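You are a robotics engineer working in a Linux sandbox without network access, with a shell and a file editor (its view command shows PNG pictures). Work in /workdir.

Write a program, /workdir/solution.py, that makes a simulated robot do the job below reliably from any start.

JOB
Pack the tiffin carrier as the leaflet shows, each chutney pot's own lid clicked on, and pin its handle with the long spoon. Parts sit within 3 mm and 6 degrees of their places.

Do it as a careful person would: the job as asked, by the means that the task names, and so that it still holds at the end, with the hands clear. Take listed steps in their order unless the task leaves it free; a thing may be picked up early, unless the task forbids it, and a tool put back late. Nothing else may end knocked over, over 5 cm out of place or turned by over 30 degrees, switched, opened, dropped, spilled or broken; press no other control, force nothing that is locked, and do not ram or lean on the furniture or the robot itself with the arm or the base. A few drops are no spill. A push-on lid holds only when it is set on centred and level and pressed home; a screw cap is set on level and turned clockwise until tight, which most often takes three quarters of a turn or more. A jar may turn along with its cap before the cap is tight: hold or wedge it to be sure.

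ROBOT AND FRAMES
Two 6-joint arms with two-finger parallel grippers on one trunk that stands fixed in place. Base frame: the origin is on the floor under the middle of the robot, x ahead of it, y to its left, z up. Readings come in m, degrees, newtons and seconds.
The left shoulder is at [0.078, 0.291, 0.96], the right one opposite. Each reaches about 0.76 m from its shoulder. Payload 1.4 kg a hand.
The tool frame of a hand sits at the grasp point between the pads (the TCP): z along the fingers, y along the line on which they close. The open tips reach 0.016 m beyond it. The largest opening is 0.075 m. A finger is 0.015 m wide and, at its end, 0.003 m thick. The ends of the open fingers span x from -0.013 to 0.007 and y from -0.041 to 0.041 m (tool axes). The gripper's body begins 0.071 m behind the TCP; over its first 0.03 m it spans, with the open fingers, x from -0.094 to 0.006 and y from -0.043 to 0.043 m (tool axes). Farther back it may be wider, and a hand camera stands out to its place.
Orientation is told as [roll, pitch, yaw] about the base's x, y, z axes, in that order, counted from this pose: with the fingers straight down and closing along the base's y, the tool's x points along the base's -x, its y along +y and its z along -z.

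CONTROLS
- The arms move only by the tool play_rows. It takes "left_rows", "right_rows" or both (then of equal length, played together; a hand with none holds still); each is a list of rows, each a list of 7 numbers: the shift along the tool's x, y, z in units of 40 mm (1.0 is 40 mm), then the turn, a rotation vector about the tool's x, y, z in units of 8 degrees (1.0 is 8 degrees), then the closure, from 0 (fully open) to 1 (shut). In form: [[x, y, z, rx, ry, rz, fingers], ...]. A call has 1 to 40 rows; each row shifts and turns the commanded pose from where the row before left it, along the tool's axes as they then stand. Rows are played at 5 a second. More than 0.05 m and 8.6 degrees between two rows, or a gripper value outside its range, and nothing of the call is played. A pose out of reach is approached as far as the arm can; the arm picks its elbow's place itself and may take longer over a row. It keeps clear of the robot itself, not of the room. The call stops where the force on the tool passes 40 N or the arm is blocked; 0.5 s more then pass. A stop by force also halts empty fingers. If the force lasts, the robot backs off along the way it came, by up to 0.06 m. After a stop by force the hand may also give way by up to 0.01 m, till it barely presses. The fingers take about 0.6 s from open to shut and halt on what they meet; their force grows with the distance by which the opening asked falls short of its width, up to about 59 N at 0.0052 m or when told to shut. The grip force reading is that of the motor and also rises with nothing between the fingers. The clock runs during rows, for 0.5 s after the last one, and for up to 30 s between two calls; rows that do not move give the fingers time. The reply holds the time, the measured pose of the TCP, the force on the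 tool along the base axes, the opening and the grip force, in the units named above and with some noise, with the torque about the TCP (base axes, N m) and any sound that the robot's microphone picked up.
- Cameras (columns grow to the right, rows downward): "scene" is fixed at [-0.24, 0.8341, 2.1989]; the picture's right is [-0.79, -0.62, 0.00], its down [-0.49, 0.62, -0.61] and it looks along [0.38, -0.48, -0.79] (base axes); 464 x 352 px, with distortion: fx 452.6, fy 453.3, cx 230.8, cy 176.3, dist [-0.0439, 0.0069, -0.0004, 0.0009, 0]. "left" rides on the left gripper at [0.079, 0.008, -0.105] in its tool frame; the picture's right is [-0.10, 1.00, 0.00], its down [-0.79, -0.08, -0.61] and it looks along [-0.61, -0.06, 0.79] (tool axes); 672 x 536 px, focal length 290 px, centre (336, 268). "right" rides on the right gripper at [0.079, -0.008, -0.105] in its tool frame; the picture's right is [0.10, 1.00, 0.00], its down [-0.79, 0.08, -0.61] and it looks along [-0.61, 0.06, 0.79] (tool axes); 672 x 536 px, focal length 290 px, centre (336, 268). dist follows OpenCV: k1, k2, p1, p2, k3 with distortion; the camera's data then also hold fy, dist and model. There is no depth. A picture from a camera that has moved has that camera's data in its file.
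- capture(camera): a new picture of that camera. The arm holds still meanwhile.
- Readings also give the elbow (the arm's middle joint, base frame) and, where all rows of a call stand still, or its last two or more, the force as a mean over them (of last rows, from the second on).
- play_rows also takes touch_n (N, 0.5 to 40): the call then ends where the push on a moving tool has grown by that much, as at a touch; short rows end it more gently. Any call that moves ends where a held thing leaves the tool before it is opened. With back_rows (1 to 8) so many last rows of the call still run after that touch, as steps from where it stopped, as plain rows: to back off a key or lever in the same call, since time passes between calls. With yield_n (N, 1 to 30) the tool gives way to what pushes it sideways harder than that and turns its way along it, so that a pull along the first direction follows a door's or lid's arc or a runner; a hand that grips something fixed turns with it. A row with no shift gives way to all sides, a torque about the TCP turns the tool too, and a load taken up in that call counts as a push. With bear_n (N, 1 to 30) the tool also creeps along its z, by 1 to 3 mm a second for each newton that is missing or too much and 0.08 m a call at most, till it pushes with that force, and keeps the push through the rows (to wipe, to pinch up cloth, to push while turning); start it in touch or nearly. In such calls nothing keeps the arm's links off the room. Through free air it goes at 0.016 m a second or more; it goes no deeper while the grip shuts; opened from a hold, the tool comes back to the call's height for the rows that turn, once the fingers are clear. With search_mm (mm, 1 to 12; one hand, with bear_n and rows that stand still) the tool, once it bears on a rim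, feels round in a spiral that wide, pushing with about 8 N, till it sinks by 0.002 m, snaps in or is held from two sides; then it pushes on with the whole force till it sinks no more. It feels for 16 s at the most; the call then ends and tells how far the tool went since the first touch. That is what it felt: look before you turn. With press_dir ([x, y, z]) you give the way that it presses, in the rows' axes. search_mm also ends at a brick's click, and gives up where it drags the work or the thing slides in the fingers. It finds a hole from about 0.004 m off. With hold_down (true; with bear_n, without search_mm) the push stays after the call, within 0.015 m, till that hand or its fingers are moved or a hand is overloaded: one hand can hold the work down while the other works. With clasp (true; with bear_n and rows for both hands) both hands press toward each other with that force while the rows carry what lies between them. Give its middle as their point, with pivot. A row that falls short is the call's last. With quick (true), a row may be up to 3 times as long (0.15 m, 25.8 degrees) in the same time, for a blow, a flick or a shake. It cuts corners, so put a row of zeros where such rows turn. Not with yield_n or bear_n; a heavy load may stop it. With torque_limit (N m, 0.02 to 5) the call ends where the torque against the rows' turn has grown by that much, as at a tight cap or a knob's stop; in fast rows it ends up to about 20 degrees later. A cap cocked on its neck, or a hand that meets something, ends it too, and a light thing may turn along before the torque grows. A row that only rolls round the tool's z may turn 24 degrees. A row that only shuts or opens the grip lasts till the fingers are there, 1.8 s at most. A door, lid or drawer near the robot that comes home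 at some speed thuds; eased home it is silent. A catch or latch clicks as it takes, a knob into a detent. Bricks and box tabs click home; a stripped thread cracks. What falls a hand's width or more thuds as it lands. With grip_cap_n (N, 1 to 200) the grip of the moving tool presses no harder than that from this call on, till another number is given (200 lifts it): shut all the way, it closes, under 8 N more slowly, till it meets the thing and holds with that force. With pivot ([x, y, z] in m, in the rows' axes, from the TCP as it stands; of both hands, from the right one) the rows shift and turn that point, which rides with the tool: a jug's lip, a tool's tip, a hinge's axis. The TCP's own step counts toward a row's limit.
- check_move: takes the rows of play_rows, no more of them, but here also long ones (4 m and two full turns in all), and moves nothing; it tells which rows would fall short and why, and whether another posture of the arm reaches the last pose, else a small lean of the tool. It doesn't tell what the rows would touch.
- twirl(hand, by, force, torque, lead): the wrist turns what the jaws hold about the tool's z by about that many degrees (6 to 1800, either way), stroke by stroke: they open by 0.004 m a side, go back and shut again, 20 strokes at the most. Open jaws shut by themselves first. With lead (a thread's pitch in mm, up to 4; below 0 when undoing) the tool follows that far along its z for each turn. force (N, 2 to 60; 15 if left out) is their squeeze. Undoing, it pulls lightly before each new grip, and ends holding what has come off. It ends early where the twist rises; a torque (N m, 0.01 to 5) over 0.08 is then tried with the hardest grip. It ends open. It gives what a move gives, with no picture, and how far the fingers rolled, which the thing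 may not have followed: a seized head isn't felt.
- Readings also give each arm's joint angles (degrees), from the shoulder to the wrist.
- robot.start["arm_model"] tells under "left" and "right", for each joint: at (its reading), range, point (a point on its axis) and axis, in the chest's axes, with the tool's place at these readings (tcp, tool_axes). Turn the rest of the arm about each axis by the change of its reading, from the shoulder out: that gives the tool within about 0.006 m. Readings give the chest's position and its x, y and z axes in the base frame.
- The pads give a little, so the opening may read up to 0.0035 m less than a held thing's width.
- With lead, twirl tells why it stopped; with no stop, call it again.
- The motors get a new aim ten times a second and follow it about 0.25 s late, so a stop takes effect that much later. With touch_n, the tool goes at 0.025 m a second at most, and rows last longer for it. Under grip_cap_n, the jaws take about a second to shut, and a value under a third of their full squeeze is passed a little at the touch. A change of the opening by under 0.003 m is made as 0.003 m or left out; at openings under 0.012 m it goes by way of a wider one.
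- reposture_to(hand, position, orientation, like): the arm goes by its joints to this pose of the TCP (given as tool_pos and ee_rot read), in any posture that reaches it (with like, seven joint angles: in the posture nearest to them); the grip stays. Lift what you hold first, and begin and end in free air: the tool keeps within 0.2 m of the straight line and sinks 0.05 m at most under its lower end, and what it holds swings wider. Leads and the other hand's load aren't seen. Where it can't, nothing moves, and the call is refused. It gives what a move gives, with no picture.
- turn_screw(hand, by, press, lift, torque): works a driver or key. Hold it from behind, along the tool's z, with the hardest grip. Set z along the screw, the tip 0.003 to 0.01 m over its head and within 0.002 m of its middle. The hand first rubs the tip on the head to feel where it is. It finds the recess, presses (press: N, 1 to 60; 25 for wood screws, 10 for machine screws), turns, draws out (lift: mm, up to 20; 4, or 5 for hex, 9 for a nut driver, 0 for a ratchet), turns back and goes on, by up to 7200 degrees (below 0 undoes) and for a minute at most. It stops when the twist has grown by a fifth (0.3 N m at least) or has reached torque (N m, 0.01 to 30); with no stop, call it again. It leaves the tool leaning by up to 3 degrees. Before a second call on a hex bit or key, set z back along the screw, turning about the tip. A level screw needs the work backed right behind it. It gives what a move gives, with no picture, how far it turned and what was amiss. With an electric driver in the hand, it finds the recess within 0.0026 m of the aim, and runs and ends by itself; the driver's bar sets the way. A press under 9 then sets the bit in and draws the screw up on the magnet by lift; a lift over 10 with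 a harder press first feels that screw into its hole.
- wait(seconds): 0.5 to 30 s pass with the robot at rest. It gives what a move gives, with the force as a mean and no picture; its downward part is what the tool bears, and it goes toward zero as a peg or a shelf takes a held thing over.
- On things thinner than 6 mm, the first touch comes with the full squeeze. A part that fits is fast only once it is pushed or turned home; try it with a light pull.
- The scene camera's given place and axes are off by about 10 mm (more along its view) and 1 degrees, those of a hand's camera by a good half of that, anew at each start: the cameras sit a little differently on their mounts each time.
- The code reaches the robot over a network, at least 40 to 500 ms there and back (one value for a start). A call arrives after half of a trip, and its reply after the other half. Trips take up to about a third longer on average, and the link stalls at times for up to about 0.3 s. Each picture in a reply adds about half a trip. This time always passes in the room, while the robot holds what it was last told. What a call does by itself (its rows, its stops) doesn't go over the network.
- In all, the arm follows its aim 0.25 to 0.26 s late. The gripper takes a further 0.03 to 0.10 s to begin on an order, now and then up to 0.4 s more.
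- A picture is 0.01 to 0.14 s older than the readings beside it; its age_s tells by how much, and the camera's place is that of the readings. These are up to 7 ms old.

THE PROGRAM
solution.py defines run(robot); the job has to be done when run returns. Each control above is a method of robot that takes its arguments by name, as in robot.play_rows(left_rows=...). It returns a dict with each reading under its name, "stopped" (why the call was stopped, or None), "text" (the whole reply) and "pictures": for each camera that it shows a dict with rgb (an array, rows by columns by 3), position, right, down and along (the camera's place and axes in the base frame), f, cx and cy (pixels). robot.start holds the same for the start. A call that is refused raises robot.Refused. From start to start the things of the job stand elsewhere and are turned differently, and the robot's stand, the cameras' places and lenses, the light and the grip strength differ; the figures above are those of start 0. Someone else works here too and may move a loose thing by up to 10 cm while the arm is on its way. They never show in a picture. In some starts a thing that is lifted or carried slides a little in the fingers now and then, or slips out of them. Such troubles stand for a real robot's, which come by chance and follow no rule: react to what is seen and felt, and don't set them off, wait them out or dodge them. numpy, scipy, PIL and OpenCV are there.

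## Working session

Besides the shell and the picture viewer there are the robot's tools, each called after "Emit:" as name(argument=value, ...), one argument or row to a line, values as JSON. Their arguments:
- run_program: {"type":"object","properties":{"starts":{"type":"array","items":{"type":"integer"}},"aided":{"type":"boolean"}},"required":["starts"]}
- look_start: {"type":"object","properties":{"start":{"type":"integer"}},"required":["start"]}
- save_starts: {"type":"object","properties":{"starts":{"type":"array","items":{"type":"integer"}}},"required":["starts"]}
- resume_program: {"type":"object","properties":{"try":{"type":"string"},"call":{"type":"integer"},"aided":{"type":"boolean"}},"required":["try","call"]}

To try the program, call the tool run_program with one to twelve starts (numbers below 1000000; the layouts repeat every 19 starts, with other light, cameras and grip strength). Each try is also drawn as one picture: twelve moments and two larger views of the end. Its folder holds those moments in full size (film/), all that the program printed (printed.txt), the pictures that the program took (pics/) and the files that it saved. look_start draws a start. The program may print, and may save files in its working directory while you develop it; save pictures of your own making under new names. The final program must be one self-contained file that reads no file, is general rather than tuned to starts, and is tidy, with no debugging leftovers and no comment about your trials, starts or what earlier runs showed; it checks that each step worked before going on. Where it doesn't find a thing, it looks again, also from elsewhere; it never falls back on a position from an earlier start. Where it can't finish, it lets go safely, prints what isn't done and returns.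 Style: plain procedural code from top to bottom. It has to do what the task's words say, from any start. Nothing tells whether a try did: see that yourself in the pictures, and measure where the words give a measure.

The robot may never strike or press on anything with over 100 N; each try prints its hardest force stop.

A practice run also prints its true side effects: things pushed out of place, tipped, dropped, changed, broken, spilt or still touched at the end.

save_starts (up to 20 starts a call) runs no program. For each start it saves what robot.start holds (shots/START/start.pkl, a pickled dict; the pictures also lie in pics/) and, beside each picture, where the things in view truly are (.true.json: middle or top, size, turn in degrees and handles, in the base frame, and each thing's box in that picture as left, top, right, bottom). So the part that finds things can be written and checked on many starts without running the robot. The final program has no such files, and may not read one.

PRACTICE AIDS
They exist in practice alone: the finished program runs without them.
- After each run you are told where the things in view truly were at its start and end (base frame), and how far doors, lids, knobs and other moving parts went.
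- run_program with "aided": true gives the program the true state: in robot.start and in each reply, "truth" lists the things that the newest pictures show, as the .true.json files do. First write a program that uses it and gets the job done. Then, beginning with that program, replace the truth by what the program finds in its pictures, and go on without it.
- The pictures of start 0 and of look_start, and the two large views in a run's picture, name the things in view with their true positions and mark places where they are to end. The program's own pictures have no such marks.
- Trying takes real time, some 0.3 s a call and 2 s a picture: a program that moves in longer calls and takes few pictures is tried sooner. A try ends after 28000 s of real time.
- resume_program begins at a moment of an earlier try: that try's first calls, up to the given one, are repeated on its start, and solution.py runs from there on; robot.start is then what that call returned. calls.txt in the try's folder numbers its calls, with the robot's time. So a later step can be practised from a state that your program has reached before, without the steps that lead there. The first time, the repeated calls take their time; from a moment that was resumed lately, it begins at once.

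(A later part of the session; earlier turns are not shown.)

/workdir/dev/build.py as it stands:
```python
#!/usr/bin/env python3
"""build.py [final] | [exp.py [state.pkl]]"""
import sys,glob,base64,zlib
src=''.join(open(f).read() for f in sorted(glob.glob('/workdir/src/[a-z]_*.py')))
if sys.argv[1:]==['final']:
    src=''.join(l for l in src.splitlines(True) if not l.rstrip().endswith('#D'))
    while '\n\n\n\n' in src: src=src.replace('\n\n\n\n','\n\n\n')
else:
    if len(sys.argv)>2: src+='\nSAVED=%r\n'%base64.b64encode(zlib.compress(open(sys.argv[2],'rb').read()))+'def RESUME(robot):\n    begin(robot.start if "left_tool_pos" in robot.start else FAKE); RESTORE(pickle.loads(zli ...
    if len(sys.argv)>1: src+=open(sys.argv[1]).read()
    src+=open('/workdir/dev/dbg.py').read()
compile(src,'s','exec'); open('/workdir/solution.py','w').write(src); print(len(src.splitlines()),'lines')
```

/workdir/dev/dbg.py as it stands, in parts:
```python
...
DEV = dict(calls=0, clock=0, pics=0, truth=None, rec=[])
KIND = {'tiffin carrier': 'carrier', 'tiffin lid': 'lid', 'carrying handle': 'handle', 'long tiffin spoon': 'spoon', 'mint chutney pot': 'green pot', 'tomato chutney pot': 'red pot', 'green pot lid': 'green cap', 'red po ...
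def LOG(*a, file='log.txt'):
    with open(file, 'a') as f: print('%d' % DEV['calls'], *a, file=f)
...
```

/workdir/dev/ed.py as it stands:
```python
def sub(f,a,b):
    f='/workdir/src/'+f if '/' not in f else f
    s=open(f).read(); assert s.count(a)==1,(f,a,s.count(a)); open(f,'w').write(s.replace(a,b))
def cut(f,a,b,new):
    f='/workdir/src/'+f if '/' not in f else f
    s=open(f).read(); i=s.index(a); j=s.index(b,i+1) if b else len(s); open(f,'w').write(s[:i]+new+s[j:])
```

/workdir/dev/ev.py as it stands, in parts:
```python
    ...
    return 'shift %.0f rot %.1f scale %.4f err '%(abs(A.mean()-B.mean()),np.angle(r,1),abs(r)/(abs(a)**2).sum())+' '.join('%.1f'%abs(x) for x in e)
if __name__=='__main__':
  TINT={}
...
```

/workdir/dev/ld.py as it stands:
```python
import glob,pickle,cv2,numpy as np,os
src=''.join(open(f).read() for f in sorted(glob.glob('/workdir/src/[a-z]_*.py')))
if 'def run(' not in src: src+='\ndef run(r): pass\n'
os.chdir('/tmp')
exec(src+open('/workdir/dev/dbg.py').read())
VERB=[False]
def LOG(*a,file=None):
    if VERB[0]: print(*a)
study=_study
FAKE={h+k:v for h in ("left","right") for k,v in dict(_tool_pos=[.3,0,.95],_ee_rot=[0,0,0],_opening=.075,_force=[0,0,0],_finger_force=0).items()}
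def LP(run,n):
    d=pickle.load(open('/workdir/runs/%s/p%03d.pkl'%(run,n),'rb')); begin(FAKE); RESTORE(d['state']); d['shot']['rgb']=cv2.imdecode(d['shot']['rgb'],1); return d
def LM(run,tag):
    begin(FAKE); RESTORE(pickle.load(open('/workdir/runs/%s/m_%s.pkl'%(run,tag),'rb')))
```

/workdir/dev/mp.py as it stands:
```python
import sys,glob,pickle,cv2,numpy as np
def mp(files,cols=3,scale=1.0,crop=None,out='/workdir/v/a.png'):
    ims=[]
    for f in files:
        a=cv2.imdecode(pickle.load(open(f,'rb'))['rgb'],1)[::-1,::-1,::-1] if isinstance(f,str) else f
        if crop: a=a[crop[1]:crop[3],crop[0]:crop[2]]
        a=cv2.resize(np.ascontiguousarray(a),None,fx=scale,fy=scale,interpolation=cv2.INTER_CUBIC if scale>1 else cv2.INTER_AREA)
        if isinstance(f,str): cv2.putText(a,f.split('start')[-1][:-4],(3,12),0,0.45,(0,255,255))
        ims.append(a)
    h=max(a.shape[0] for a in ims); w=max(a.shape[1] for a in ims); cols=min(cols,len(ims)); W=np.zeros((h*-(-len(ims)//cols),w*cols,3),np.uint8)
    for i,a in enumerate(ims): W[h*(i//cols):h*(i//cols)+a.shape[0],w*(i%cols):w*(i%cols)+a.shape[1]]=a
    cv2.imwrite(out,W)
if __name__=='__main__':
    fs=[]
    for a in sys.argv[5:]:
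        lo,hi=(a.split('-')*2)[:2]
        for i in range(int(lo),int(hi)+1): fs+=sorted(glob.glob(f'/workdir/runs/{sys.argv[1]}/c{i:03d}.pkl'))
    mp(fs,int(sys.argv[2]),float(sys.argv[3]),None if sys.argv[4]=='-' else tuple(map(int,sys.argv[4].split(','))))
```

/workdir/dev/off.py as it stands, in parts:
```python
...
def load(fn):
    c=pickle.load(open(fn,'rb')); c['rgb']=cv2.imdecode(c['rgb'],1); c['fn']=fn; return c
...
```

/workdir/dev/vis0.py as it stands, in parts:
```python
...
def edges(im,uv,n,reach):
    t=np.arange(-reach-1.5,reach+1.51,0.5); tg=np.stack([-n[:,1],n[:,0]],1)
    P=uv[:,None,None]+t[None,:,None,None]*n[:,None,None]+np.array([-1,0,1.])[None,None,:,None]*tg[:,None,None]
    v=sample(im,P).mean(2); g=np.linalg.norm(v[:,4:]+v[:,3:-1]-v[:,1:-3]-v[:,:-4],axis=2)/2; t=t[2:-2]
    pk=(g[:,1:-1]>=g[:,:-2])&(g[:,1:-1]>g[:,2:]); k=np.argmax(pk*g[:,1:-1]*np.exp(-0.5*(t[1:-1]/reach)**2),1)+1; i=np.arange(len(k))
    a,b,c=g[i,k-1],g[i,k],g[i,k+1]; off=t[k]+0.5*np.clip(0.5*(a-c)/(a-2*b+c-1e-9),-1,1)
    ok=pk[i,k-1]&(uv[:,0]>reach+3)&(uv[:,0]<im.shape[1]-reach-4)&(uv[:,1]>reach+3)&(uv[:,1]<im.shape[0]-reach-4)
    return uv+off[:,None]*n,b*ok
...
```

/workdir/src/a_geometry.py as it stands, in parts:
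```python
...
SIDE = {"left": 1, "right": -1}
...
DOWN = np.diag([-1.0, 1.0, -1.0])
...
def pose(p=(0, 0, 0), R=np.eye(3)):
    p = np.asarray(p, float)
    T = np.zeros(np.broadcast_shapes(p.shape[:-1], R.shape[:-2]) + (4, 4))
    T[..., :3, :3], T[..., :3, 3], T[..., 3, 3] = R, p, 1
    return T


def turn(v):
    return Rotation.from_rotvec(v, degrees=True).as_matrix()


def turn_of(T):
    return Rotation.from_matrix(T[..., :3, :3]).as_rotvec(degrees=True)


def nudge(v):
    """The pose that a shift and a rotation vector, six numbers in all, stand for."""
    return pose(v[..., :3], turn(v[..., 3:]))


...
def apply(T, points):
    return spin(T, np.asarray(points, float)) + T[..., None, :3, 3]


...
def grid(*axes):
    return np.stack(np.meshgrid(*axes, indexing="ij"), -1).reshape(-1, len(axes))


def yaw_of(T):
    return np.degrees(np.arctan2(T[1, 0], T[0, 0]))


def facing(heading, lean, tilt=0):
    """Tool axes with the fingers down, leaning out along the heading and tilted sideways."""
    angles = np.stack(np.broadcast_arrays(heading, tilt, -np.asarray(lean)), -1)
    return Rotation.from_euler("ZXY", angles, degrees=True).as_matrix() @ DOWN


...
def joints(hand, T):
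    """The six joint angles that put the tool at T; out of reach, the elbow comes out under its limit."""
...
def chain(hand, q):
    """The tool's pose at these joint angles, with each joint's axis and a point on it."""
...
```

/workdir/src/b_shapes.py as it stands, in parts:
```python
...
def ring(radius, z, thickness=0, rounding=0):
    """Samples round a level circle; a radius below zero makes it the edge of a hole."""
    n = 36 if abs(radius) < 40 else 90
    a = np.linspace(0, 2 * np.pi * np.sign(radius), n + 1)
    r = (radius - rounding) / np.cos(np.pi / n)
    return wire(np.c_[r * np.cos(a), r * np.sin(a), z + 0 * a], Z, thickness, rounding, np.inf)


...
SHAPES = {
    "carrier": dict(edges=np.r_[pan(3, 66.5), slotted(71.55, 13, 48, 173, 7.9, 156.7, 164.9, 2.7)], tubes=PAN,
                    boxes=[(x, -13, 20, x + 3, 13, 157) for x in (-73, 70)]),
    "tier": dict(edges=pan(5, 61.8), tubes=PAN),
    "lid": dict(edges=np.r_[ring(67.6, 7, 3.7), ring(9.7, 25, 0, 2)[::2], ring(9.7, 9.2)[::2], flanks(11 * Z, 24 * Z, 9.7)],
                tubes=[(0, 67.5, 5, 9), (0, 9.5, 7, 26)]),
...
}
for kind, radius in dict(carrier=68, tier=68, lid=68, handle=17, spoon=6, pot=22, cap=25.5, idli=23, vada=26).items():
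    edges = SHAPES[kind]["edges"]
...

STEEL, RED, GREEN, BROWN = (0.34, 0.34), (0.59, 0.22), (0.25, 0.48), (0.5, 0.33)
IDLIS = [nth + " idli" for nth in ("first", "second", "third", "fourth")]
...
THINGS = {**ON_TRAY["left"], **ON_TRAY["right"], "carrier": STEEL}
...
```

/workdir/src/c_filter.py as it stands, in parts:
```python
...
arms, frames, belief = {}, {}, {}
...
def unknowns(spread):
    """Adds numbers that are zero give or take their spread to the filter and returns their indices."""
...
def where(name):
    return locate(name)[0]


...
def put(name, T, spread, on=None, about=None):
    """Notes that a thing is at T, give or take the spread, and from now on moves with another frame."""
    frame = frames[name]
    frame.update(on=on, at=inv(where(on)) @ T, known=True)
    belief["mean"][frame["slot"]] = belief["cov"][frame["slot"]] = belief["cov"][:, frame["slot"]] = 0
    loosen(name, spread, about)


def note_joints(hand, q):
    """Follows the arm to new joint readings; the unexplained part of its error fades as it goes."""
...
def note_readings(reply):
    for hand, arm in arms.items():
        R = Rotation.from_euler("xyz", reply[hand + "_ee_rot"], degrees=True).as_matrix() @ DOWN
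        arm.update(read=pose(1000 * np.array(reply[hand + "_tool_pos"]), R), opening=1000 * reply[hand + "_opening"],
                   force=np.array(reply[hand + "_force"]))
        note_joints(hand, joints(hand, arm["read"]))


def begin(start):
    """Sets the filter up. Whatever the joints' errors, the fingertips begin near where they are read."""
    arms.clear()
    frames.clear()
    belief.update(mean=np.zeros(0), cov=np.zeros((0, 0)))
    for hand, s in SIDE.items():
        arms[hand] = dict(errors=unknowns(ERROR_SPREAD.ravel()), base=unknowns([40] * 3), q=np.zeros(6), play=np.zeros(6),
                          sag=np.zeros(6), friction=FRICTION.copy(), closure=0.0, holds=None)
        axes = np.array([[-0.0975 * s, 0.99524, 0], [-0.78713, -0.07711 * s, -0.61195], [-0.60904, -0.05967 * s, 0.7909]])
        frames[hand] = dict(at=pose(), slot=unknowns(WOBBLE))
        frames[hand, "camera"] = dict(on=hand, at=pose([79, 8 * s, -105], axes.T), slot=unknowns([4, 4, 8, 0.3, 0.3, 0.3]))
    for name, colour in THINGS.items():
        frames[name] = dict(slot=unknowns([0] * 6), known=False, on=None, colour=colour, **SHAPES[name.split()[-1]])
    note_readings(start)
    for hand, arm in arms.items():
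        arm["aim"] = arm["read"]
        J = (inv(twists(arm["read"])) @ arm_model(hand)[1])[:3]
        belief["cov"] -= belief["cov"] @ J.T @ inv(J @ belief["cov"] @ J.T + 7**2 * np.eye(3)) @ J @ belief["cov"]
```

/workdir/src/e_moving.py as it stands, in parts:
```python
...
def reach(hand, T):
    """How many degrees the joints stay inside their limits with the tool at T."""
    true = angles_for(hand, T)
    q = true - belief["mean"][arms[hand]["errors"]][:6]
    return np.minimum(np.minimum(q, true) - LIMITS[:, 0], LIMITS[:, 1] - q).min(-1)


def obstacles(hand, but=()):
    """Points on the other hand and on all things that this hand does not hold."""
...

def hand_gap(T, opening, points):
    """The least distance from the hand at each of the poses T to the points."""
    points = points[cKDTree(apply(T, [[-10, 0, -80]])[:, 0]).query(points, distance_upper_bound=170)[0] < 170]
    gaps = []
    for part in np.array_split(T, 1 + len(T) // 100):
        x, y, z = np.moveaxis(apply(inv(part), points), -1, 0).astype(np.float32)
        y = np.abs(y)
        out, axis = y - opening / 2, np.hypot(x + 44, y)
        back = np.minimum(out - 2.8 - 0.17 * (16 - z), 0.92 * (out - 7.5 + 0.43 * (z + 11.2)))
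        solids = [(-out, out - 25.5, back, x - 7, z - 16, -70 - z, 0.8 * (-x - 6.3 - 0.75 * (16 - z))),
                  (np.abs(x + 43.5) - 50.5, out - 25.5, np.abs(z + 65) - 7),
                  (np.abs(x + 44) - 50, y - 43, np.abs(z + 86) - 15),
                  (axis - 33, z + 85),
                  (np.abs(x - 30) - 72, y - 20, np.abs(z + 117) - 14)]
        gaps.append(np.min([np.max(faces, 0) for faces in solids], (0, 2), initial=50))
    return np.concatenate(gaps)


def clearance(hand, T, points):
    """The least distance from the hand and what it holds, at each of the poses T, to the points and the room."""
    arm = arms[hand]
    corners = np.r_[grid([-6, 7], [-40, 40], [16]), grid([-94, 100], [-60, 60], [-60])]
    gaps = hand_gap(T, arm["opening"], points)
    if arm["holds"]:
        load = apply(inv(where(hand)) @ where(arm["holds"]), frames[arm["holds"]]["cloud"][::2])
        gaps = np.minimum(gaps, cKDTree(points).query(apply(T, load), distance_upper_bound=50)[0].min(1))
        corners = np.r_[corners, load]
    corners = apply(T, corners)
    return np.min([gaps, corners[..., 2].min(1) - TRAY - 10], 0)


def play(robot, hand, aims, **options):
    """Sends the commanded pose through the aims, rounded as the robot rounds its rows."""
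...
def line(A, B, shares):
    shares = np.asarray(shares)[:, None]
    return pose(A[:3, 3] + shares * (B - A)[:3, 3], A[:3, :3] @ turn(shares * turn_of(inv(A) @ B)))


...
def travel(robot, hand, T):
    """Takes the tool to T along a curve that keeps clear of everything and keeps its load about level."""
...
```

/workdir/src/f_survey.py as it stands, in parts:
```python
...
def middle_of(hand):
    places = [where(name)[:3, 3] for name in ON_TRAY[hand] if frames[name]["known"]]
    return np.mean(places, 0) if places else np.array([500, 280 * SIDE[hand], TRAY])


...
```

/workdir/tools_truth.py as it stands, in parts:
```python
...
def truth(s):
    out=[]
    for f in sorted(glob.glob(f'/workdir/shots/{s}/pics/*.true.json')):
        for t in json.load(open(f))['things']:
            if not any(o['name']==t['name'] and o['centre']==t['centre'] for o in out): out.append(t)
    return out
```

```bash
cd /workdir/dev; cat ../runs/009_start13/o.txt | head -14; cat ../runs/009_start13/printed.txt | head -20; cat > x2.py <<'EOF'
def run(robot):
    begin(robot.start); h='right'; arm=arms[h]
    T0=pose([430,-150,900],facing(20,20)); travel(robot,h,T0)
    def go(T,n,z=0,**k):
        r=play(robot,h,list(line(arm['aim'],T,np.arange(1,n+1)/n))+[T]*z,**k); note_readings(r); return r
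    def rep(T):
        r=robot.reposture_to(hand=h,position=(T[:3,3]/1000).tolist(),orientation=Rotation.from_matrix(T[:3,:3]@DOWN).as_euler('xyz',degrees=True).tolist()); note_readings(r); arm['aim']=T; return r
    q0=joints(h,T0); T1=chain(h,q0+1.5)[0]
    for name,f in (('plain',lambda:go(T0,3)),('slow',lambda:go(T0,15)),('zeros',lambda:go(T0,3,8)),('touch',lambda:go(T0,3,touch_n=30)),('quick',lambda:go(T0,3,quick=True)),('repost',lambda:rep(T0))):
        E=[];Q=[]
        for i in range(12):
            t=go(T1,2)['clock']; r=f(); E.append(np.r_[(arm['read']-T0)[:3,3],turn_of(arm['read']@inv(T0))]); Q.append(arm['q']-q0)
        LOG(name,'%.1f'%(r['clock']-t),np.mean(E,0),np.std(E,0),np.mean(Q,0),np.std(Q,0))
    LOG(r['text'][:300])
    for i in range(6):
        rep(T0); LOG((arm['read']-T0)[:3,3],arm['q']-q0)
    for i in range(6):
        note_readings(robot.play_rows(right_rows=[[0]*7]*2)); LOG('z',(arm['read']-T0)[:3,3],arm['q']-q0)
    for i in range(10):
        rep(pose([0,0.3*i,0])@T0); LOG((arm['read']-T0)[:3,3],arm['q']-q0)
EOF
python3 build.py x2.py
```

```text
[0.2 0.8 2.2]
[0.2 0.8 2.2]
[0.1 0.8 2.1]
[0.1 0.7 2.1]
[0.1 0.7 2.1]
[0.1 0.7 2. ]
[0.1 0.6 2. ]
[0.1 0.6 2. ]
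[-0.1  0.2  2.1]
[-0.1  0.1  2.1]
[-0.1  0.1  2.1]
[-0.1  0.1  2. ]
A xy [1.1  1.29 1.   1.15 0.9  1.12 1.12 1.  ] z [1.09 1.2  1.21 1.06 0.88 1.26 1.03 1.11] rot 0.26 done [0.15 0.2  0.25 0.3  0.45 0.55 0.6  0.6 ]
B xy [1.42 1.14 0.95 0.94 1.28 1.45 1.16 1.29] z [1.32 0.89 0.85 0.77 1.03 1.41 1.46 1.57] rot 0.29 done [0.05 0.15 0.4  0.45 0.5  0.5  0.5  0.6 ]
C xy [1.48 1.16 1.11 1.04 0.98 1.39 1.05 1.14] z [1.72 1.12 1.13 0.81 0.82 1.07 0.9  0.81] rot 0.49 done [0.15 0.3  0.3  0.35 0.45 0.5  0.65 0.7 ]
349.27653646469116
829 lines
```

Emit:
run_program(
  starts=[9],
  aided=true,
)

```text
start 9: the program ran to its end; ended at 232 s after 167 calls; force stops 0; side effects: none; picture: runs/012_start9/film.png
truly, at the start (base frame, m): tiffin carrier middle [0.507, 0.107, 0.826], turned -114.0 degrees; idli middle [0.4, -0.078, 0.753], turned -88.0 degrees; idli middle [0.402, -0.154, 0.753], turned -88.0 degrees; idli middle [0.404, -0.23, 0.753], turned -88.0 degrees; idli middle [0.407, -0.306, 0.753], turned -88.0 degrees; steel tier middle [0.387, 0.478, 0.767], turned -91.0 degrees; steel tier middle [0.553, 0.475, 0.767], turned -91.0 degrees; mint chutney pot middle [0.509, 0.357, 0.757], turned -91.0 degrees; tomato chutney pot middle [0.507, 0.281, 0.757], turned -91.0 degrees; vada middle [0.486, -0.094, 0.754], turned -88.0 degrees; vada middle [0.489, -0.189, 0.754], turned -88.0 degrees; vada middle [0.492, -0.284, 0.754], turned -88.0 degrees; tiffin lid middle [0.384, 0.322, 0.757], turned -91.0 degrees; carrying handle middle [0.581, -0.186, 0.777], turned -88.0 degrees; long tiffin spoon middle [0.336, -0.192, 0.754], turned -88.0 degrees; green pot lid middle [0.588, 0.356, 0.749], turned -91.0 degrees
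truly, at the end (base frame, m): tiffin carrier middle [0.507, 0.107, 0.826], turned -114.0 degrees; idli middle [0.4, -0.078, 0.753], turned -88.0 degrees; idli middle [0.402, -0.154, 0.753], turned -88.0 degrees; idli middle [0.404, -0.23, 0.753], turned -88.0 degrees; idli middle [0.407, -0.306, 0.753], turned -88.0 degrees; steel tier middle [0.387, 0.478, 0.767], turned -91.0 degrees; steel tier middle [0.553, 0.475, 0.767], turned -91.0 degrees; mint chutney pot middle [0.509, 0.357, 0.757], turned -91.0 degrees; tomato chutney pot middle [0.507, 0.281, 0.757], turned -91.0 degrees; vada middle [0.486, -0.094, 0.754], turned -88.0 degrees; vada middle [0.489, -0.189, 0.754], turned -88.0 degrees; vada middle [0.492, -0.284, 0.754], turned -88.0 degrees; tiffin lid middle [0.384, 0.322, 0.757], turned -91.0 degrees; carrying handle middle [0.581, -0.186, 0.777], turned -88.0 degrees; long tiffin spoon middle [0.336, -0.192, 0.754], turned -88.0 degrees; green pot lid middle [0.588, 0.356, 0.749], turned -91.0 degrees
real 138 cpu 1 pics 0
```

```bash
cd /workdir; cat runs/012*/log.txt
```

```text
0 travel right [ 430. -150.  900.] attempts 0 spare 32.0 ends [50. 50.] len 329
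25 plain 1.2 [-2.33 -0.17 -4.   -0.51  0.74 -0.12] [0.62 0.31 0.78 0.14 0.17 0.06] [0.2  0.51 0.1  0.28 0.29 0.24] [0.09 0.16 0.2  0.21 0.13 0.06]
49 slow 3.6 [-1.66  0.25 -3.34 -0.36  0.54 -0.  ] [0.68 0.58 0.55 0.13 0.21 0.12] [0.18 0.43 0.08 0.13 0.18 0.13] [0.12 0.09 0.14 0.21 0.14 0.1 ]
73 zeros 2.8 [-2.4  -0.4  -4.02 -0.55  0.7  -0.13] [0.79 0.56 0.96 0.14 0.22 0.15] [0.19 0.46 0.17 0.24 0.34 0.22] [0.07 0.09 0.16 0.21 0.13 0.14]
97 touch 1.6 [-1.96 -0.42 -3.3  -0.35  0.63 -0.12] [0.86 0.62 0.86 0.14 0.23 0.14] [0.09 0.38 0.13 0.2  0.15 0.18] [0.1  0.14 0.2  0.2  0.14 0.14]
121 quick 1.2 [-2.33 -0.19 -4.57 -0.58  0.72 -0.14] [0.98 0.56 0.85 0.14 0.13 0.09] [0.23 0.55 0.17 0.17 0.37 0.26] [0.11 0.16 0.22 0.13 0.13 0.08]
145 repost 0.8 [-3.06 -0.02 -4.67 -0.54  0.89  0.01] [0.37 0.47 0.43 0.06 0.12 0.11] [0.24 0.54 0.18 0.3  0.23 0.16] [0.08 0.1  0.12 0.16 0.08 0.11]
145 clock: 213.4
left_tool_pos: [0.2894, 0.2678, 0.9781]
left_ee_rot: [-0.4, 0.0, 0.1]
left_force: [0.2, -0.6, -0.4]
left_wrist_torque: [0.03, -0.01, -0.02]
left_opening: 0.0749
left_finger_force: 0.0
left_joint angles: [6.5, 0.6, 0.0, 104.4, 74.9, 89.6, 6.6]
left_elbow: [0.083, 0.297, 1.2239]
right_too
146 [-3.5 -0.4 -4.8] [0.25 0.51 0.25 0.36 0.31 0.16]
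147 [-3.4 -0.4 -4.8] [0.24 0.53 0.22 0.36 0.31 0.15]
148 [-3.4 -0.4 -4.7] [0.24 0.52 0.21 0.39 0.31 0.15]
149 [-3.4 -0.4 -4.7] [0.24 0.52 0.21 0.39 0.31 0.15]
150 [-3.3 -0.4 -4.6] [0.24 0.53 0.17 0.41 0.31 0.15]
151 [-3.3 -0.4 -4.6] [0.24 0.53 0.17 0.41 0.31 0.15]
152 z [-3.2 -0.4 -4.5] [0.23 0.55 0.12 0.44 0.3  0.14]
153 z [-3.2 -0.4 -4.5] [0.23 0.55 0.12 0.44 0.3  0.14]
154 z [-3.1 -0.4 -4.4] [0.23 0.56 0.08 0.47 0.3  0.13]
155 z [-3.1 -0.4 -4.4] [0.23 0.56 0.08 0.47 0.34 0.23]
156 z [-2.9 -0.2 -4. ] [0.25 0.51 0.07 0.43 0.35 0.25]
157 z [-2.9 -0.2 -4. ] [0.25 0.51 0.07 0.43 0.35 0.25]
158 [-2.8 -0.2 -3.9] [0.24 0.52 0.03 0.46 0.34 0.24]
159 [-2.8 -0.2 -3.9] [0.24 0.52 0.03 0.46 0.34 0.24]
160 [-3.   0.3 -4. ] [0.32 0.53 0.05 0.44 0.34 0.22]
161 [-2.8  0.  -3.8] [ 0.27  0.53 -0.    0.49  0.32  0.17]
162 [-2.9  0.2 -3.8] [ 0.3   0.53 -0.    0.49  0.33  0.2 ]
163 [-2.8  0.2 -3.8] [ 0.29  0.55 -0.03  0.49  0.33  0.2 ]
164 [-2.8  0.2 -3.7] [ 0.29  0.54 -0.04  0.52  0.33  0.2 ]
165 [-2.2  1.4 -2.9] [ 0.39  0.53 -0.19  0.47  0.27  0.28]
166 [-2.2  1.5 -2.8] [ 0.4   0.54 -0.22  0.49  0.27  0.29]
167 [-2.1  1.5 -2.8] [ 0.39  0.56 -0.25  0.5   0.27  0.29]
167 ===== end clock 232.3 cpu 1
```

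```bash
cd /workdir/dev
cat ../tools_truth.py | head -20; ls ../shots/0 ../shots/0/pics; python3 - <<'EOF'
import json,glob,numpy as np
np.set_printoptions(precision=0,suppress=True,linewidth=200)
for s in range(19):
    d=json.load(open(glob.glob('/workdir/shots/%d/pics/*scene*.true.json'%s)[0]))
    if s==0: print(str(d)[:600])
EOF
```

```text
import json,glob
def truth(s):
    out=[]
    for f in sorted(glob.glob(f'/workdir/shots/{s}/pics/*.true.json')):
        for t in json.load(open(f))['things']:
            if not any(o['name']==t['name'] and o['centre']==t['centre'] for o in out): out.append(t)
    return out
../shots/0:
pics
start.pkl

../shots/0/pics:
000_left.json
000_left.png
000_left.true.json
000_right.json
000_right.png
000_right.true.json
000_scene.json
000_scene.png
000_scene.true.json
{'time_s': 0.0, 'things': [{'name': 'tiffin carrier', 'centre': [0.554, 0.008, 0.826], 'size': [0.146, 0.136, 0.173], 'yaw': -104.0, 'tilt': 0, 'foot_top_z': [0.74, 0.913], 'box': [179, 155, 208, 187]}, {'name': 'idli', 'centre': [0.449, -0.188, 0.753], 'size': [0.046, 0.046, 0.019], 'yaw': -88.0, 'tilt': 0, 'foot_top_z': [0.744, 0.763], 'box': [243, 150, 254, 160]}, {'name': 'idli', 'centre': [0.452, -0.264, 0.753], 'size': [0.046, 0.046, 0.019], 'yaw': -88.0, 'tilt': 0, 'foot_top_z': [0.744, 0.763], 'box': [252, 139, 263, 148]}, {'name': 'idli', 'centre': [0.455, -0.34, 0.753], 'size': [0.04
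```

View /workdir/runs/012_start9/film.png

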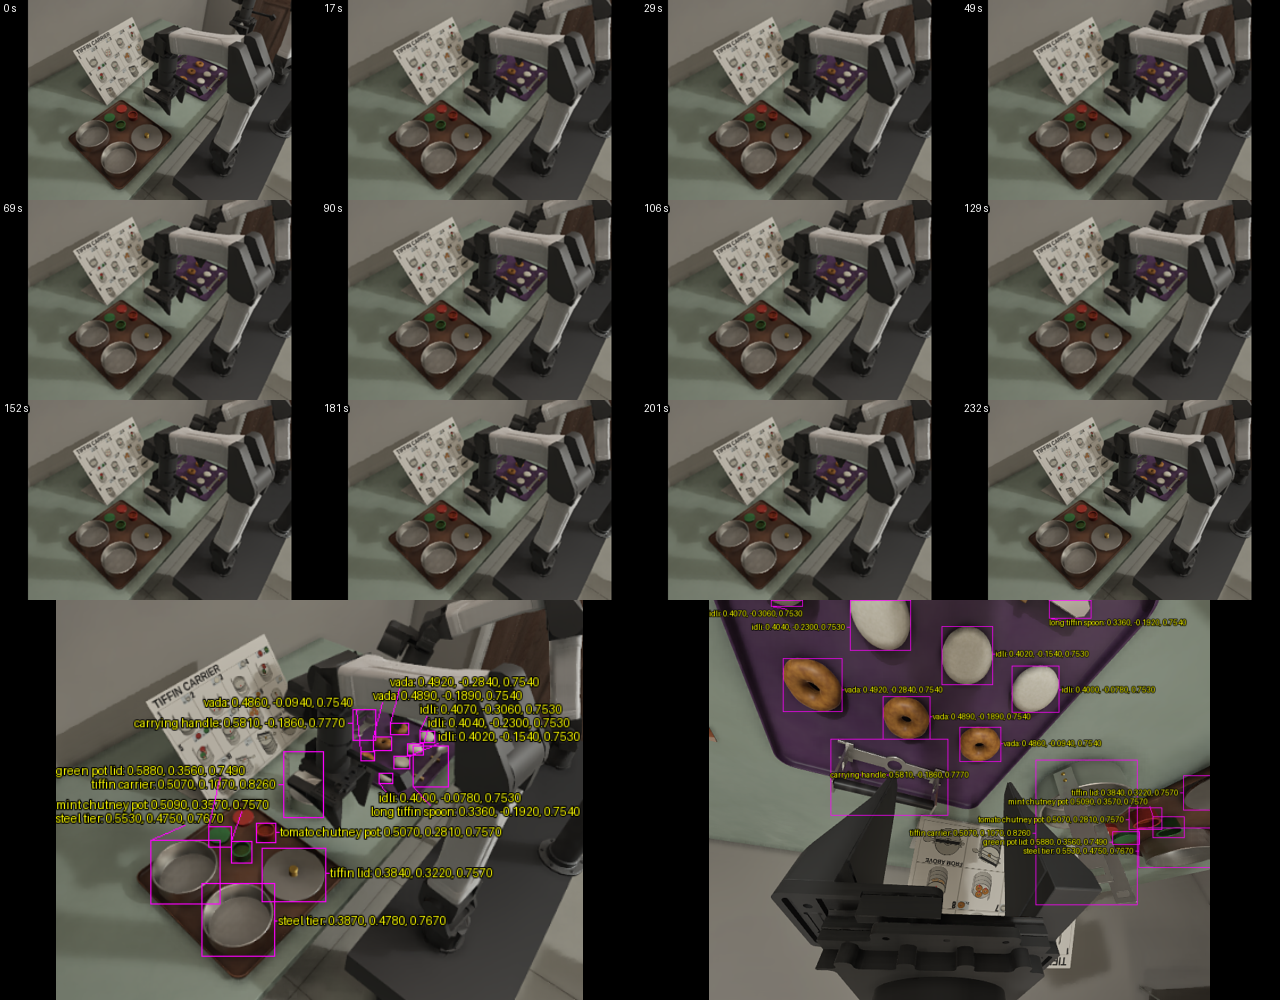

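```bash
cd /workdir/dev; cat > t3.py <<'EOF'
from mp import mp
from ld import *
ims=[]
for s in (0,9,15):
    st=pickle.load(open('/workdir/shots/%d/start.pkl'%s,'rb')); begin(st); c=st['pictures']['scene']; R=np.array([c['right'],c['down'],c['along']]); p=np.array(c['position'])*1000
    T,ax,pt=chain('left',arms['left']['q']); k=7
    def pr(P):
        v=(P-p)@R.T; return v[:,:2]/v[:,2:]*c['f']+[c['cx'],c['cy']]
    a=cv2.resize((255*(c['rgb'][...,::-1]/255)**.5).astype(np.uint8),None,fx=k,fy=k,interpolation=cv2.INTER_CUBIC)
    P=np.r_[pt[4]+np.arange(0,121,20)[:,None]*ax[4],apply(T,[[0,39,16],[0,-39,16],[88,8,-117]]),pt[3:4]]
    for u in pr(P): cv2.circle(a,tuple(int(x) for x in u*k),3,(0,255,255),-1)
    u=(pr(P[:1])[0]*k).astype(int); ims.append(a[u[1]-250:u[1]+450,u[0]-350:u[0]+250])
mp(ims,3)
EOF
python3 t3.py
```

```text
Traceback (most recent call last):
  File "/workdir/dev/t3.py", line 13, in <module>
    mp(ims,3)
    ~~^^^^^^^
  File "/workdir/dev/mp.py", line 7, in mp
    a=cv2.resize(np.ascontiguousarray(a),None,fx=scale,fy=scale,interpolation=cv2.INTER_CUBIC if scale>1 else cv2.INTER_AREA)
cv2.error: OpenCV(4.12.0) /io/opencv/modules/imgproc/src/resize.cpp:4208: error: (-215:Assertion failed) !ssize.empty() in function 'resize'
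```

View /workdir/v/a.png

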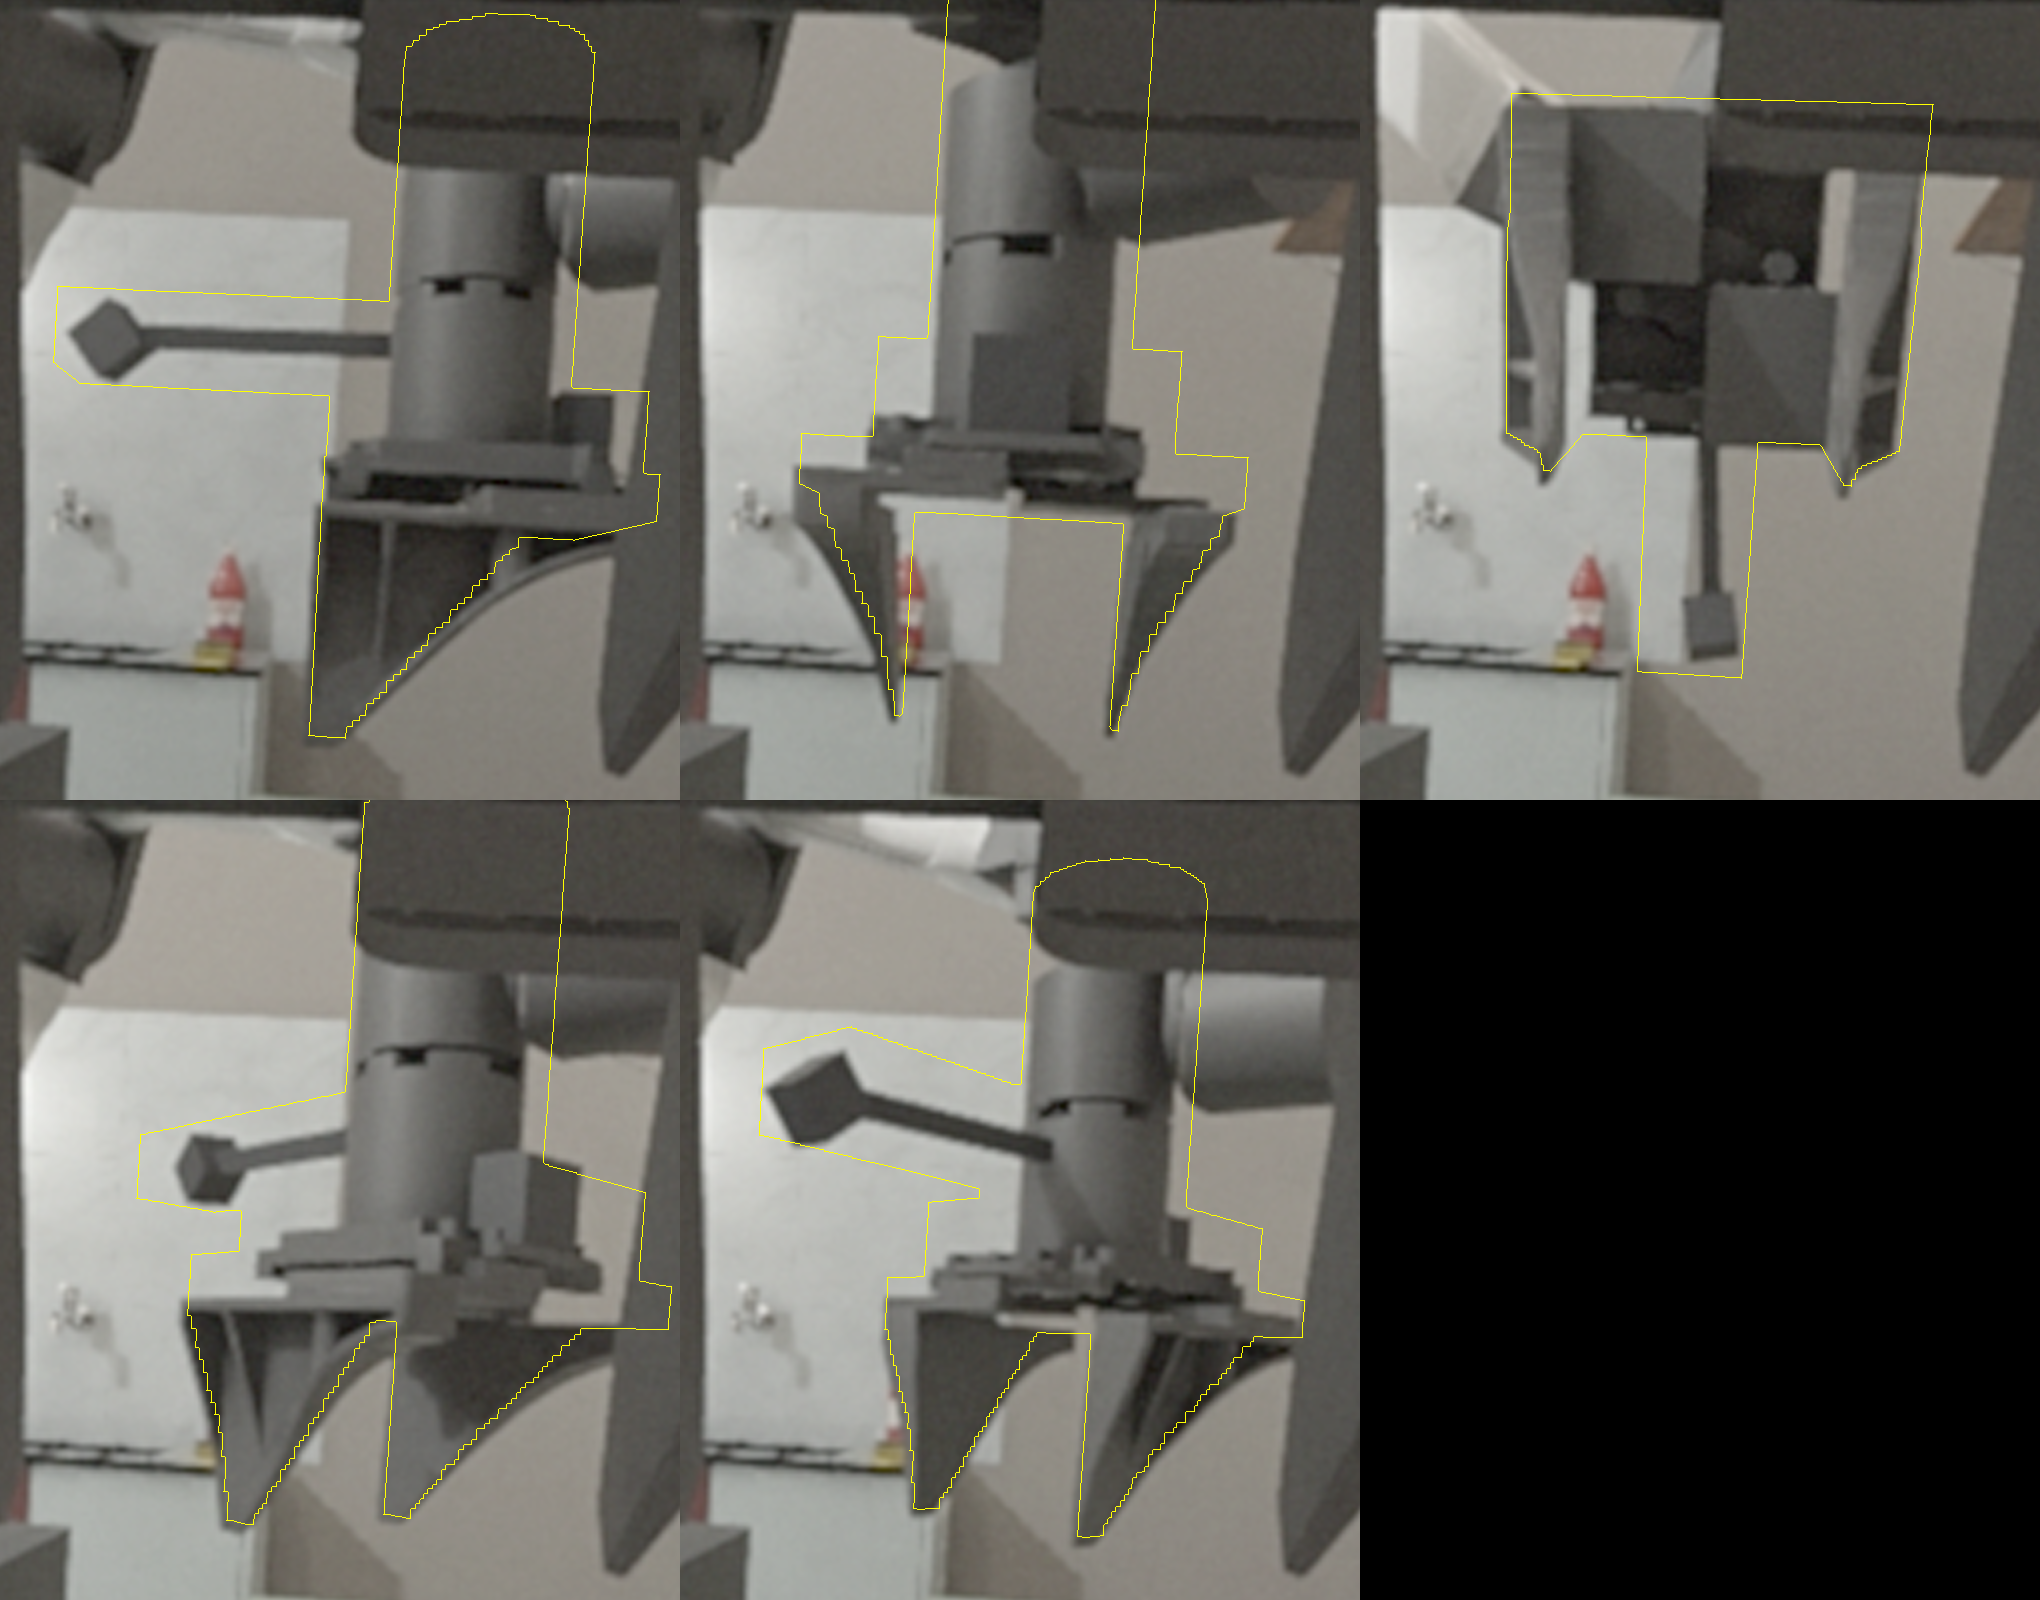

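```bash
cd /workdir/dev; rm ../v/a.png; sed -i 's/k=7/k=4/; s/a\[u\[1\]-250:u\[1\]+450,u\[0\]-350:u\[0\]+250\]/a[max(0,u[1]-150):u[1]+250,max(0,u[0]-200):u[0]+150]/' t3.py; python3 t3.py
```

```text
(no output)
```

View /workdir/v/a.png

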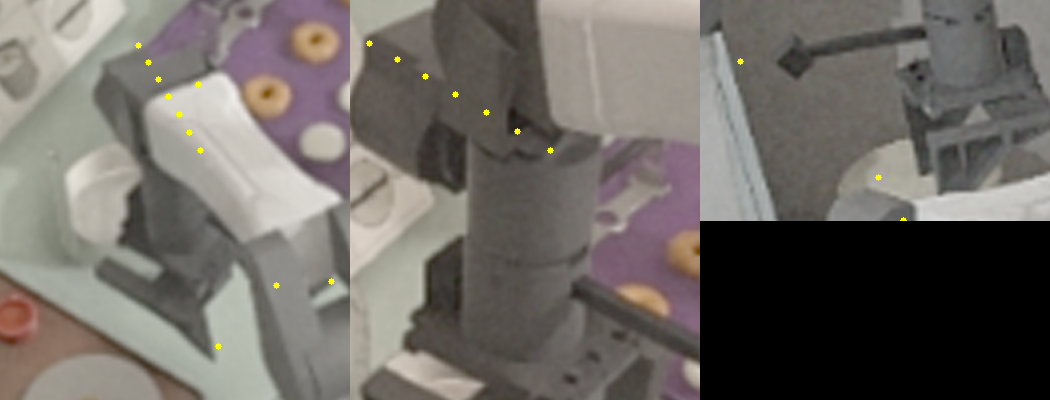

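```bash
cd /workdir/dev; python3 - <<'EOF'
from ed import *
cut('e_moving.py','def hand_gap','def clearance','''def hand_gap(hand, T, opening, points):
    """The least distance from the fingers, gripper, camera and wrist, at each of the poses T, to the points."""
    gaps = []
    for part in np.array_split(T, 1 + len(T) // 50):
        near = cKDTree(apply(part, [[-10, 0, -80]])[:, 0]).query(points)[0] < 175
        x, y, z = np.moveaxis(apply(inv(part), points[near]), -1, 0).astype(np.float32)
        roll = np.radians(SIDE[hand] * joints(hand, part)[:, 5:]).astype(np.float32)
        ahead = -(x + 44) * np.cos(roll) - y * np.sin(roll)
        out, axis = np.abs(y) - opening / 2, np.hypot(x + 44, y)
        back = np.minimum(out - 2.8 - 0.17 * (16 - z), 0.92 * (out - 7.5 + 0.43 * (z + 11.2)))
        rear = np.minimum(0.75 * (-x - 6.3 - 0.87 * (16 - z)), 0.95 * (z + 39 - 0.32 * (x + 56)))
        solids = [(-out, out - 25.5, back, rear, np.abs(x + 43.5) - 50.5, z - 16, -70 - z),
                  (np.abs(x + 43.5) - 50.5, out - 25.5, np.abs(z + 64) - 5),
                  (np.abs(x + 44) - 50, np.abs(y) - 43, np.abs(z + 86) - 15),
                  (axis - 32, z + 85),
                  (np.abs(x - 30) - 72, np.abs(y - 6 * SIDE[hand]) - 13, np.abs(z + 117) - 14),
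                  (np.abs(ahead - 50) - 50, np.sqrt(np.abs(axis**2 - ahead**2) + (z + 166)**2) - 32)]
        gaps.append(np.min([np.max(faces, 0) for faces in solids], (0, 2), initial=50))
    return np.concatenate(gaps)


''')
sub('e_moving.py','hand_gap(T, arm["opening"], points)','hand_gap(hand, T, arm["opening"], points)')
cut('b_shapes.py','for kind, radius in dict(','STEEL, RED','''RADII = dict(carrier=68, tier=68, lid=68, handle=17, spoon=6, pot=22, cap=25.5, idli=23, vada=26)


def cloud(edges, tubes=(), boxes=()):
    """Points all over a shape, for the hands to keep clear of."""
    parts = [edges[edges[:, 6:9].any(1), :3]]
    for inner, outer, low, high in tubes:
        radii, heights = np.arange(outer + 1, inner, -15), np.linspace(high, low, 2 + int(high - low) // 15)
        parts += [ring(r, z)[::1 if z == high else 3, :3] for r in radii for z in heights]
    for box in boxes:
        parts.append(grid(*(np.linspace(a, b, 2 + int(b - a) // 8) for a, b in zip(box[:3], box[3:]))))
    return np.concatenate(parts)


''')
sub('c_filter.py','''        frames[name] = dict(slot=unknowns([0] * 6), known=False, on=None, colour=colour, **SHAPES[name.split()[-1]])
''','''        kind = name.split()[-1]
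        frames[name] = dict(SHAPES[kind], cloud=cloud(**SHAPES[kind]), radius=RADII[kind], kind=kind, colour=colour,
                            slot=unknowns([0] * 6), known=False, on=None)
''')
EOF
cat > ../src/g_planning.py <<'EOF'
# ---------------------------------------------------------------- choosing grips and ways

ROUND = np.arange(0, 360, 5)
GRIPS = {  # the pads touch at "point" and their tips reach past it by "depth"; "turns" leave the thing alike
    "carrier": dict(point=(-71.6, 0, 140), depth=16, width=3, force=200, weight=2.3, headings=[90], tilts=[0], turns=[0]),
    "tier": dict(point=(0, -66, 38), depth=9, width=3, force=200, weight=1.3, headings=[0, 180], tilts=[0], turns=ROUND),
    "lid": dict(point=(0, 0, 20), depth=7, width=19.4, force=40, weight=1, headings=[0], tilts=[0], turns=ROUND),
    "handle": dict(point=(0, 0, 57.4), depth=10, width=14, force=200, weight=1, headings=[0], tilts=range(-40, 41, 5), turns=[0, 180]),
    "spoon": dict(point=(87.3, 0, 12), depth=7, width=31, force=200, weight=0.4, headings=[180], tilts=[0], turns=[0]),
    "pot": dict(point=(0, 0, 21), depth=7, width=44, force=12, weight=0.4, headings=[0], tilts=[0], turns=ROUND),
    "cap": dict(point=(0, 0, 6), depth=2, width=50.6, force=8, weight=0, headings=[0], tilts=[0], turns=ROUND),
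    "idli": dict(point=(0, 0, 9.6), depth=5, width=46, force=4, weight=0.2, headings=[0], tilts=[0], turns=ROUND),
    "vada": dict(point=(0, 0, 10), depth=5, width=52, force=4, weight=0.2, headings=[0], tilts=[0], turns=ROUND),
}


def trouble(hand, poses, opening, points):
    """How tight the hand is at each of the poses, among the points and within its reach."""
    spare = np.minimum(reach(hand, poses), reach(hand, pose(50 * Z) @ poses))
    gaps = np.full(spare.shape, -50.0)
    if spare.max() > 2:
        gaps[spare > 2] = hand_gap(hand, poses[spare > 2], opening, points)
    DEV['gaps'] = gaps, spare  #D
    return np.exp(-gaps / 3) + np.exp(-spare.clip(0) / 3)


def choose_grip(hand, name, goal):
    """The tool's pose in the thing's frame for taking it, its pose in the goal's frame for leaving it there,
    and the trouble with the two."""
    grip, points = GRIPS[frames[name]["kind"]], obstacles(hand, [name])
    styles = grid(grip["headings"], range(-15, 46, 5), grip["tilts"])
    holds = pose(grip["point"], facing(*styles.T)) @ pose((grip["depth"] - 16) * Z)
    holds = pose(R=turn(np.outer(grip["turns"], Z))) @ holds[:, None]
    taking = trouble(hand, where(name) @ holds, grip["width"] + 5, points)
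    g1 = DEV['gaps']  #D
    leaving = trouble(hand, goal @ holds, grip["width"] + 4, points)
    total = taking.min(1) + leaving.min(1) + norm((styles[:, 1:] - [15, 0]) / [100, 100], axis=1)**2
    best = np.argmin(total)
    i, j = taking[best].argmin(), leaving[best].argmin(); DEV['plan'] = (*styles[best], grip['turns'][j], g1[0][best, i], g1[1][best, i], DEV['gaps'][0][best, j], DEV['gaps'][1][best, j]); LOG('grip plan', name, hand, 'style/turn/gap,spare x2', np.round(DEV['plan'], 1))  #D
    return holds[best, taking[best].argmin()], holds[best, leaving[best].argmin()], total[best]


EOF
cat > lay.py <<'EOF'
from ld import *
import sys; sys.path.insert(0,'/workdir'); from tools_truth import truth
def SETUP(s):
    begin(FAKE); tr=truth(s); used=set()
    for h,sd in SIDE.items(): note_joints(h,joints(h,pose([250,450*sd,1050],facing(0,5))))
    for t in tr:
        k=KIND[t['name']]; n=[n for n in THINGS if (n==k or n.split()[-1]==k) and n not in used][0]; used.add(n)
        put(n,nudge(np.r_[np.array(t['centre'][:2])*1000,740 if k=='carrier' else 744,0,0,t['yaw']]),[0]*6)
    for a,b in (('red','green'),('green','red')):
        if not frames[a+' cap']['known']: put(a+' cap',where(a+' pot')@pose([0,80,0]),[0]*6)
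    return [n for n in THINGS if not frames[n]['known']]
if __name__=='__main__':
    np.set_printoptions(precision=0)
    for s in range(19):
        m=SETUP(s); print(s,*[where(n)[:2,3] for n in ('carrier','spoon','handle','lid','red cap') if n not in m],round(yaw_of(where('carrier'))),round(yaw_of(where('spoon'))),middle_of('right')[:2],middle_of('left')[:2],'gap',round((middle_of('right')+middle_of('left'))[1]/2+15),m)
    print({k:len(frames[k]['cloud']) for k in THINGS})
EOF
python3 lay.py
```

```text
0 [554.   8.] [ 387. -304.] [ 631. -295.] [430. 211.] [635. 180.] -104 -88 [ 494. -300.] [546. 259.] gap -6 []
1 [532. -16.] [ 385. -279.] [ 630. -280.] [420. 191.] [624. 152.] -95 -90 [ 493. -280.] [538. 235.] gap -8 []
2 [544.   4.] [ 384. -280.] [ 629. -286.] [416. 220.] [618. 172.] -93 -91 [ 492. -283.] [535. 259.] gap 3 []
3 [524.  52.] [ 385. -222.] [ 629. -212.] [437. 263.] [640. 223.] -84 -87 [ 492. -218.] [555. 306.] gap 59 []
4 [531.   3.] [ 382. -275.] [ 627. -258.] [424. 185.] [630. 155.] -90 -86 [ 490. -268.] [540. 234.] gap -2 []
5 [563.   6.] [ 385. -279.] [ 630. -280.] [429. 214.] [632. 169.] -85 -90 [ 493. -280.] [548. 255.] gap 2 []
6 [554.   0.] [ 385. -279.] [ 630. -275.] [432. 207.] [638. 178.] -110 -89 [ 493. -278.] [548. 257.] gap 4 []
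7 [538.  52.] [ 384. -226.] [ 628. -212.] [418. 262.] [619. 213.] -94 -86 [ 491. -220.] [538. 300.] gap 55 []
8 [516.  49.] [ 382. -216.] [ 627. -205.] [430. 264.] [636. 236.] -91 -87 [ 490. -212.] [545. 314.] gap 66 []
9 [507. 107.] [ 336. -192.] [ 581. -186.] [384. 322.] [587. 280.] -114 -88 [ 444. -190.] [502. 364.] gap 102 []
10 [566.  74.] [ 385. -229.] [ 630. -230.] [424. 262.] [626. 214.] -90 -90 [ 493. -230.] [543. 301.] gap 50 []
11 [540. -27.] [ 385. -279.] [ 630. -280.] [421. 225.] [623. 179.] -87 -90 [ 493. -280.] [540. 265.] gap 7 []
12 [565.  30.] [ 385. -229.] [ 630. -230.] [444. 286.] [648. 249.] -99 -90 [ 493. -230.] [561. 331.] gap 66 []
13 [566.  41.] [ 384. -234.] [ 629. -228.] [436. 272.] [640. 234.] -90 -88 [ 492. -232.] [553. 317.] gap 57 []
14 [513. -53.] [ 338. -329.] [ 583. -324.] [365. 141.] [569. 102.] -85 -88 [ 446. -327.] [483. 185.] gap -56 []
15 [518. -98.] [ 333. -358.] [ 578. -361.] [378.  97.] [580.  49.] -85 -91 [ 441. -360.] [497. 136.] gap -97 []
16 [526. -68.] [ 385. -337.] [ 630. -349.] [422. 161.] [626. 120.] -85 -93 [ 493. -343.] [541. 204.] gap -55 []
17 [523. -41.] [ 390. -329.] [ 635. -330.] [424. 165.] [625. 113.] -81 -90 [ 498. -330.] [544. 202.] gap -49 []
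18 [524.  98.] [ 385. -179.] [ 630. -180.] [439. 311.] [644. 275.] -115 -90 [ 493. -180.] [556. 356.] gap 103 []
{'green pot': 288, 'red pot': 288, 'green cap': 132, 'red cap': 132, 'first tier': 879, 'second tier': 879, 'lid': 570, 'first vada': 132, 'second vada': 132, 'third vada': 132, 'first idli': 132, 'second idli': 132, 'third idli': 132, 'fourth idli': 132, 'spoon': 251, 'handle': 738, 'carrier': 1419}
```

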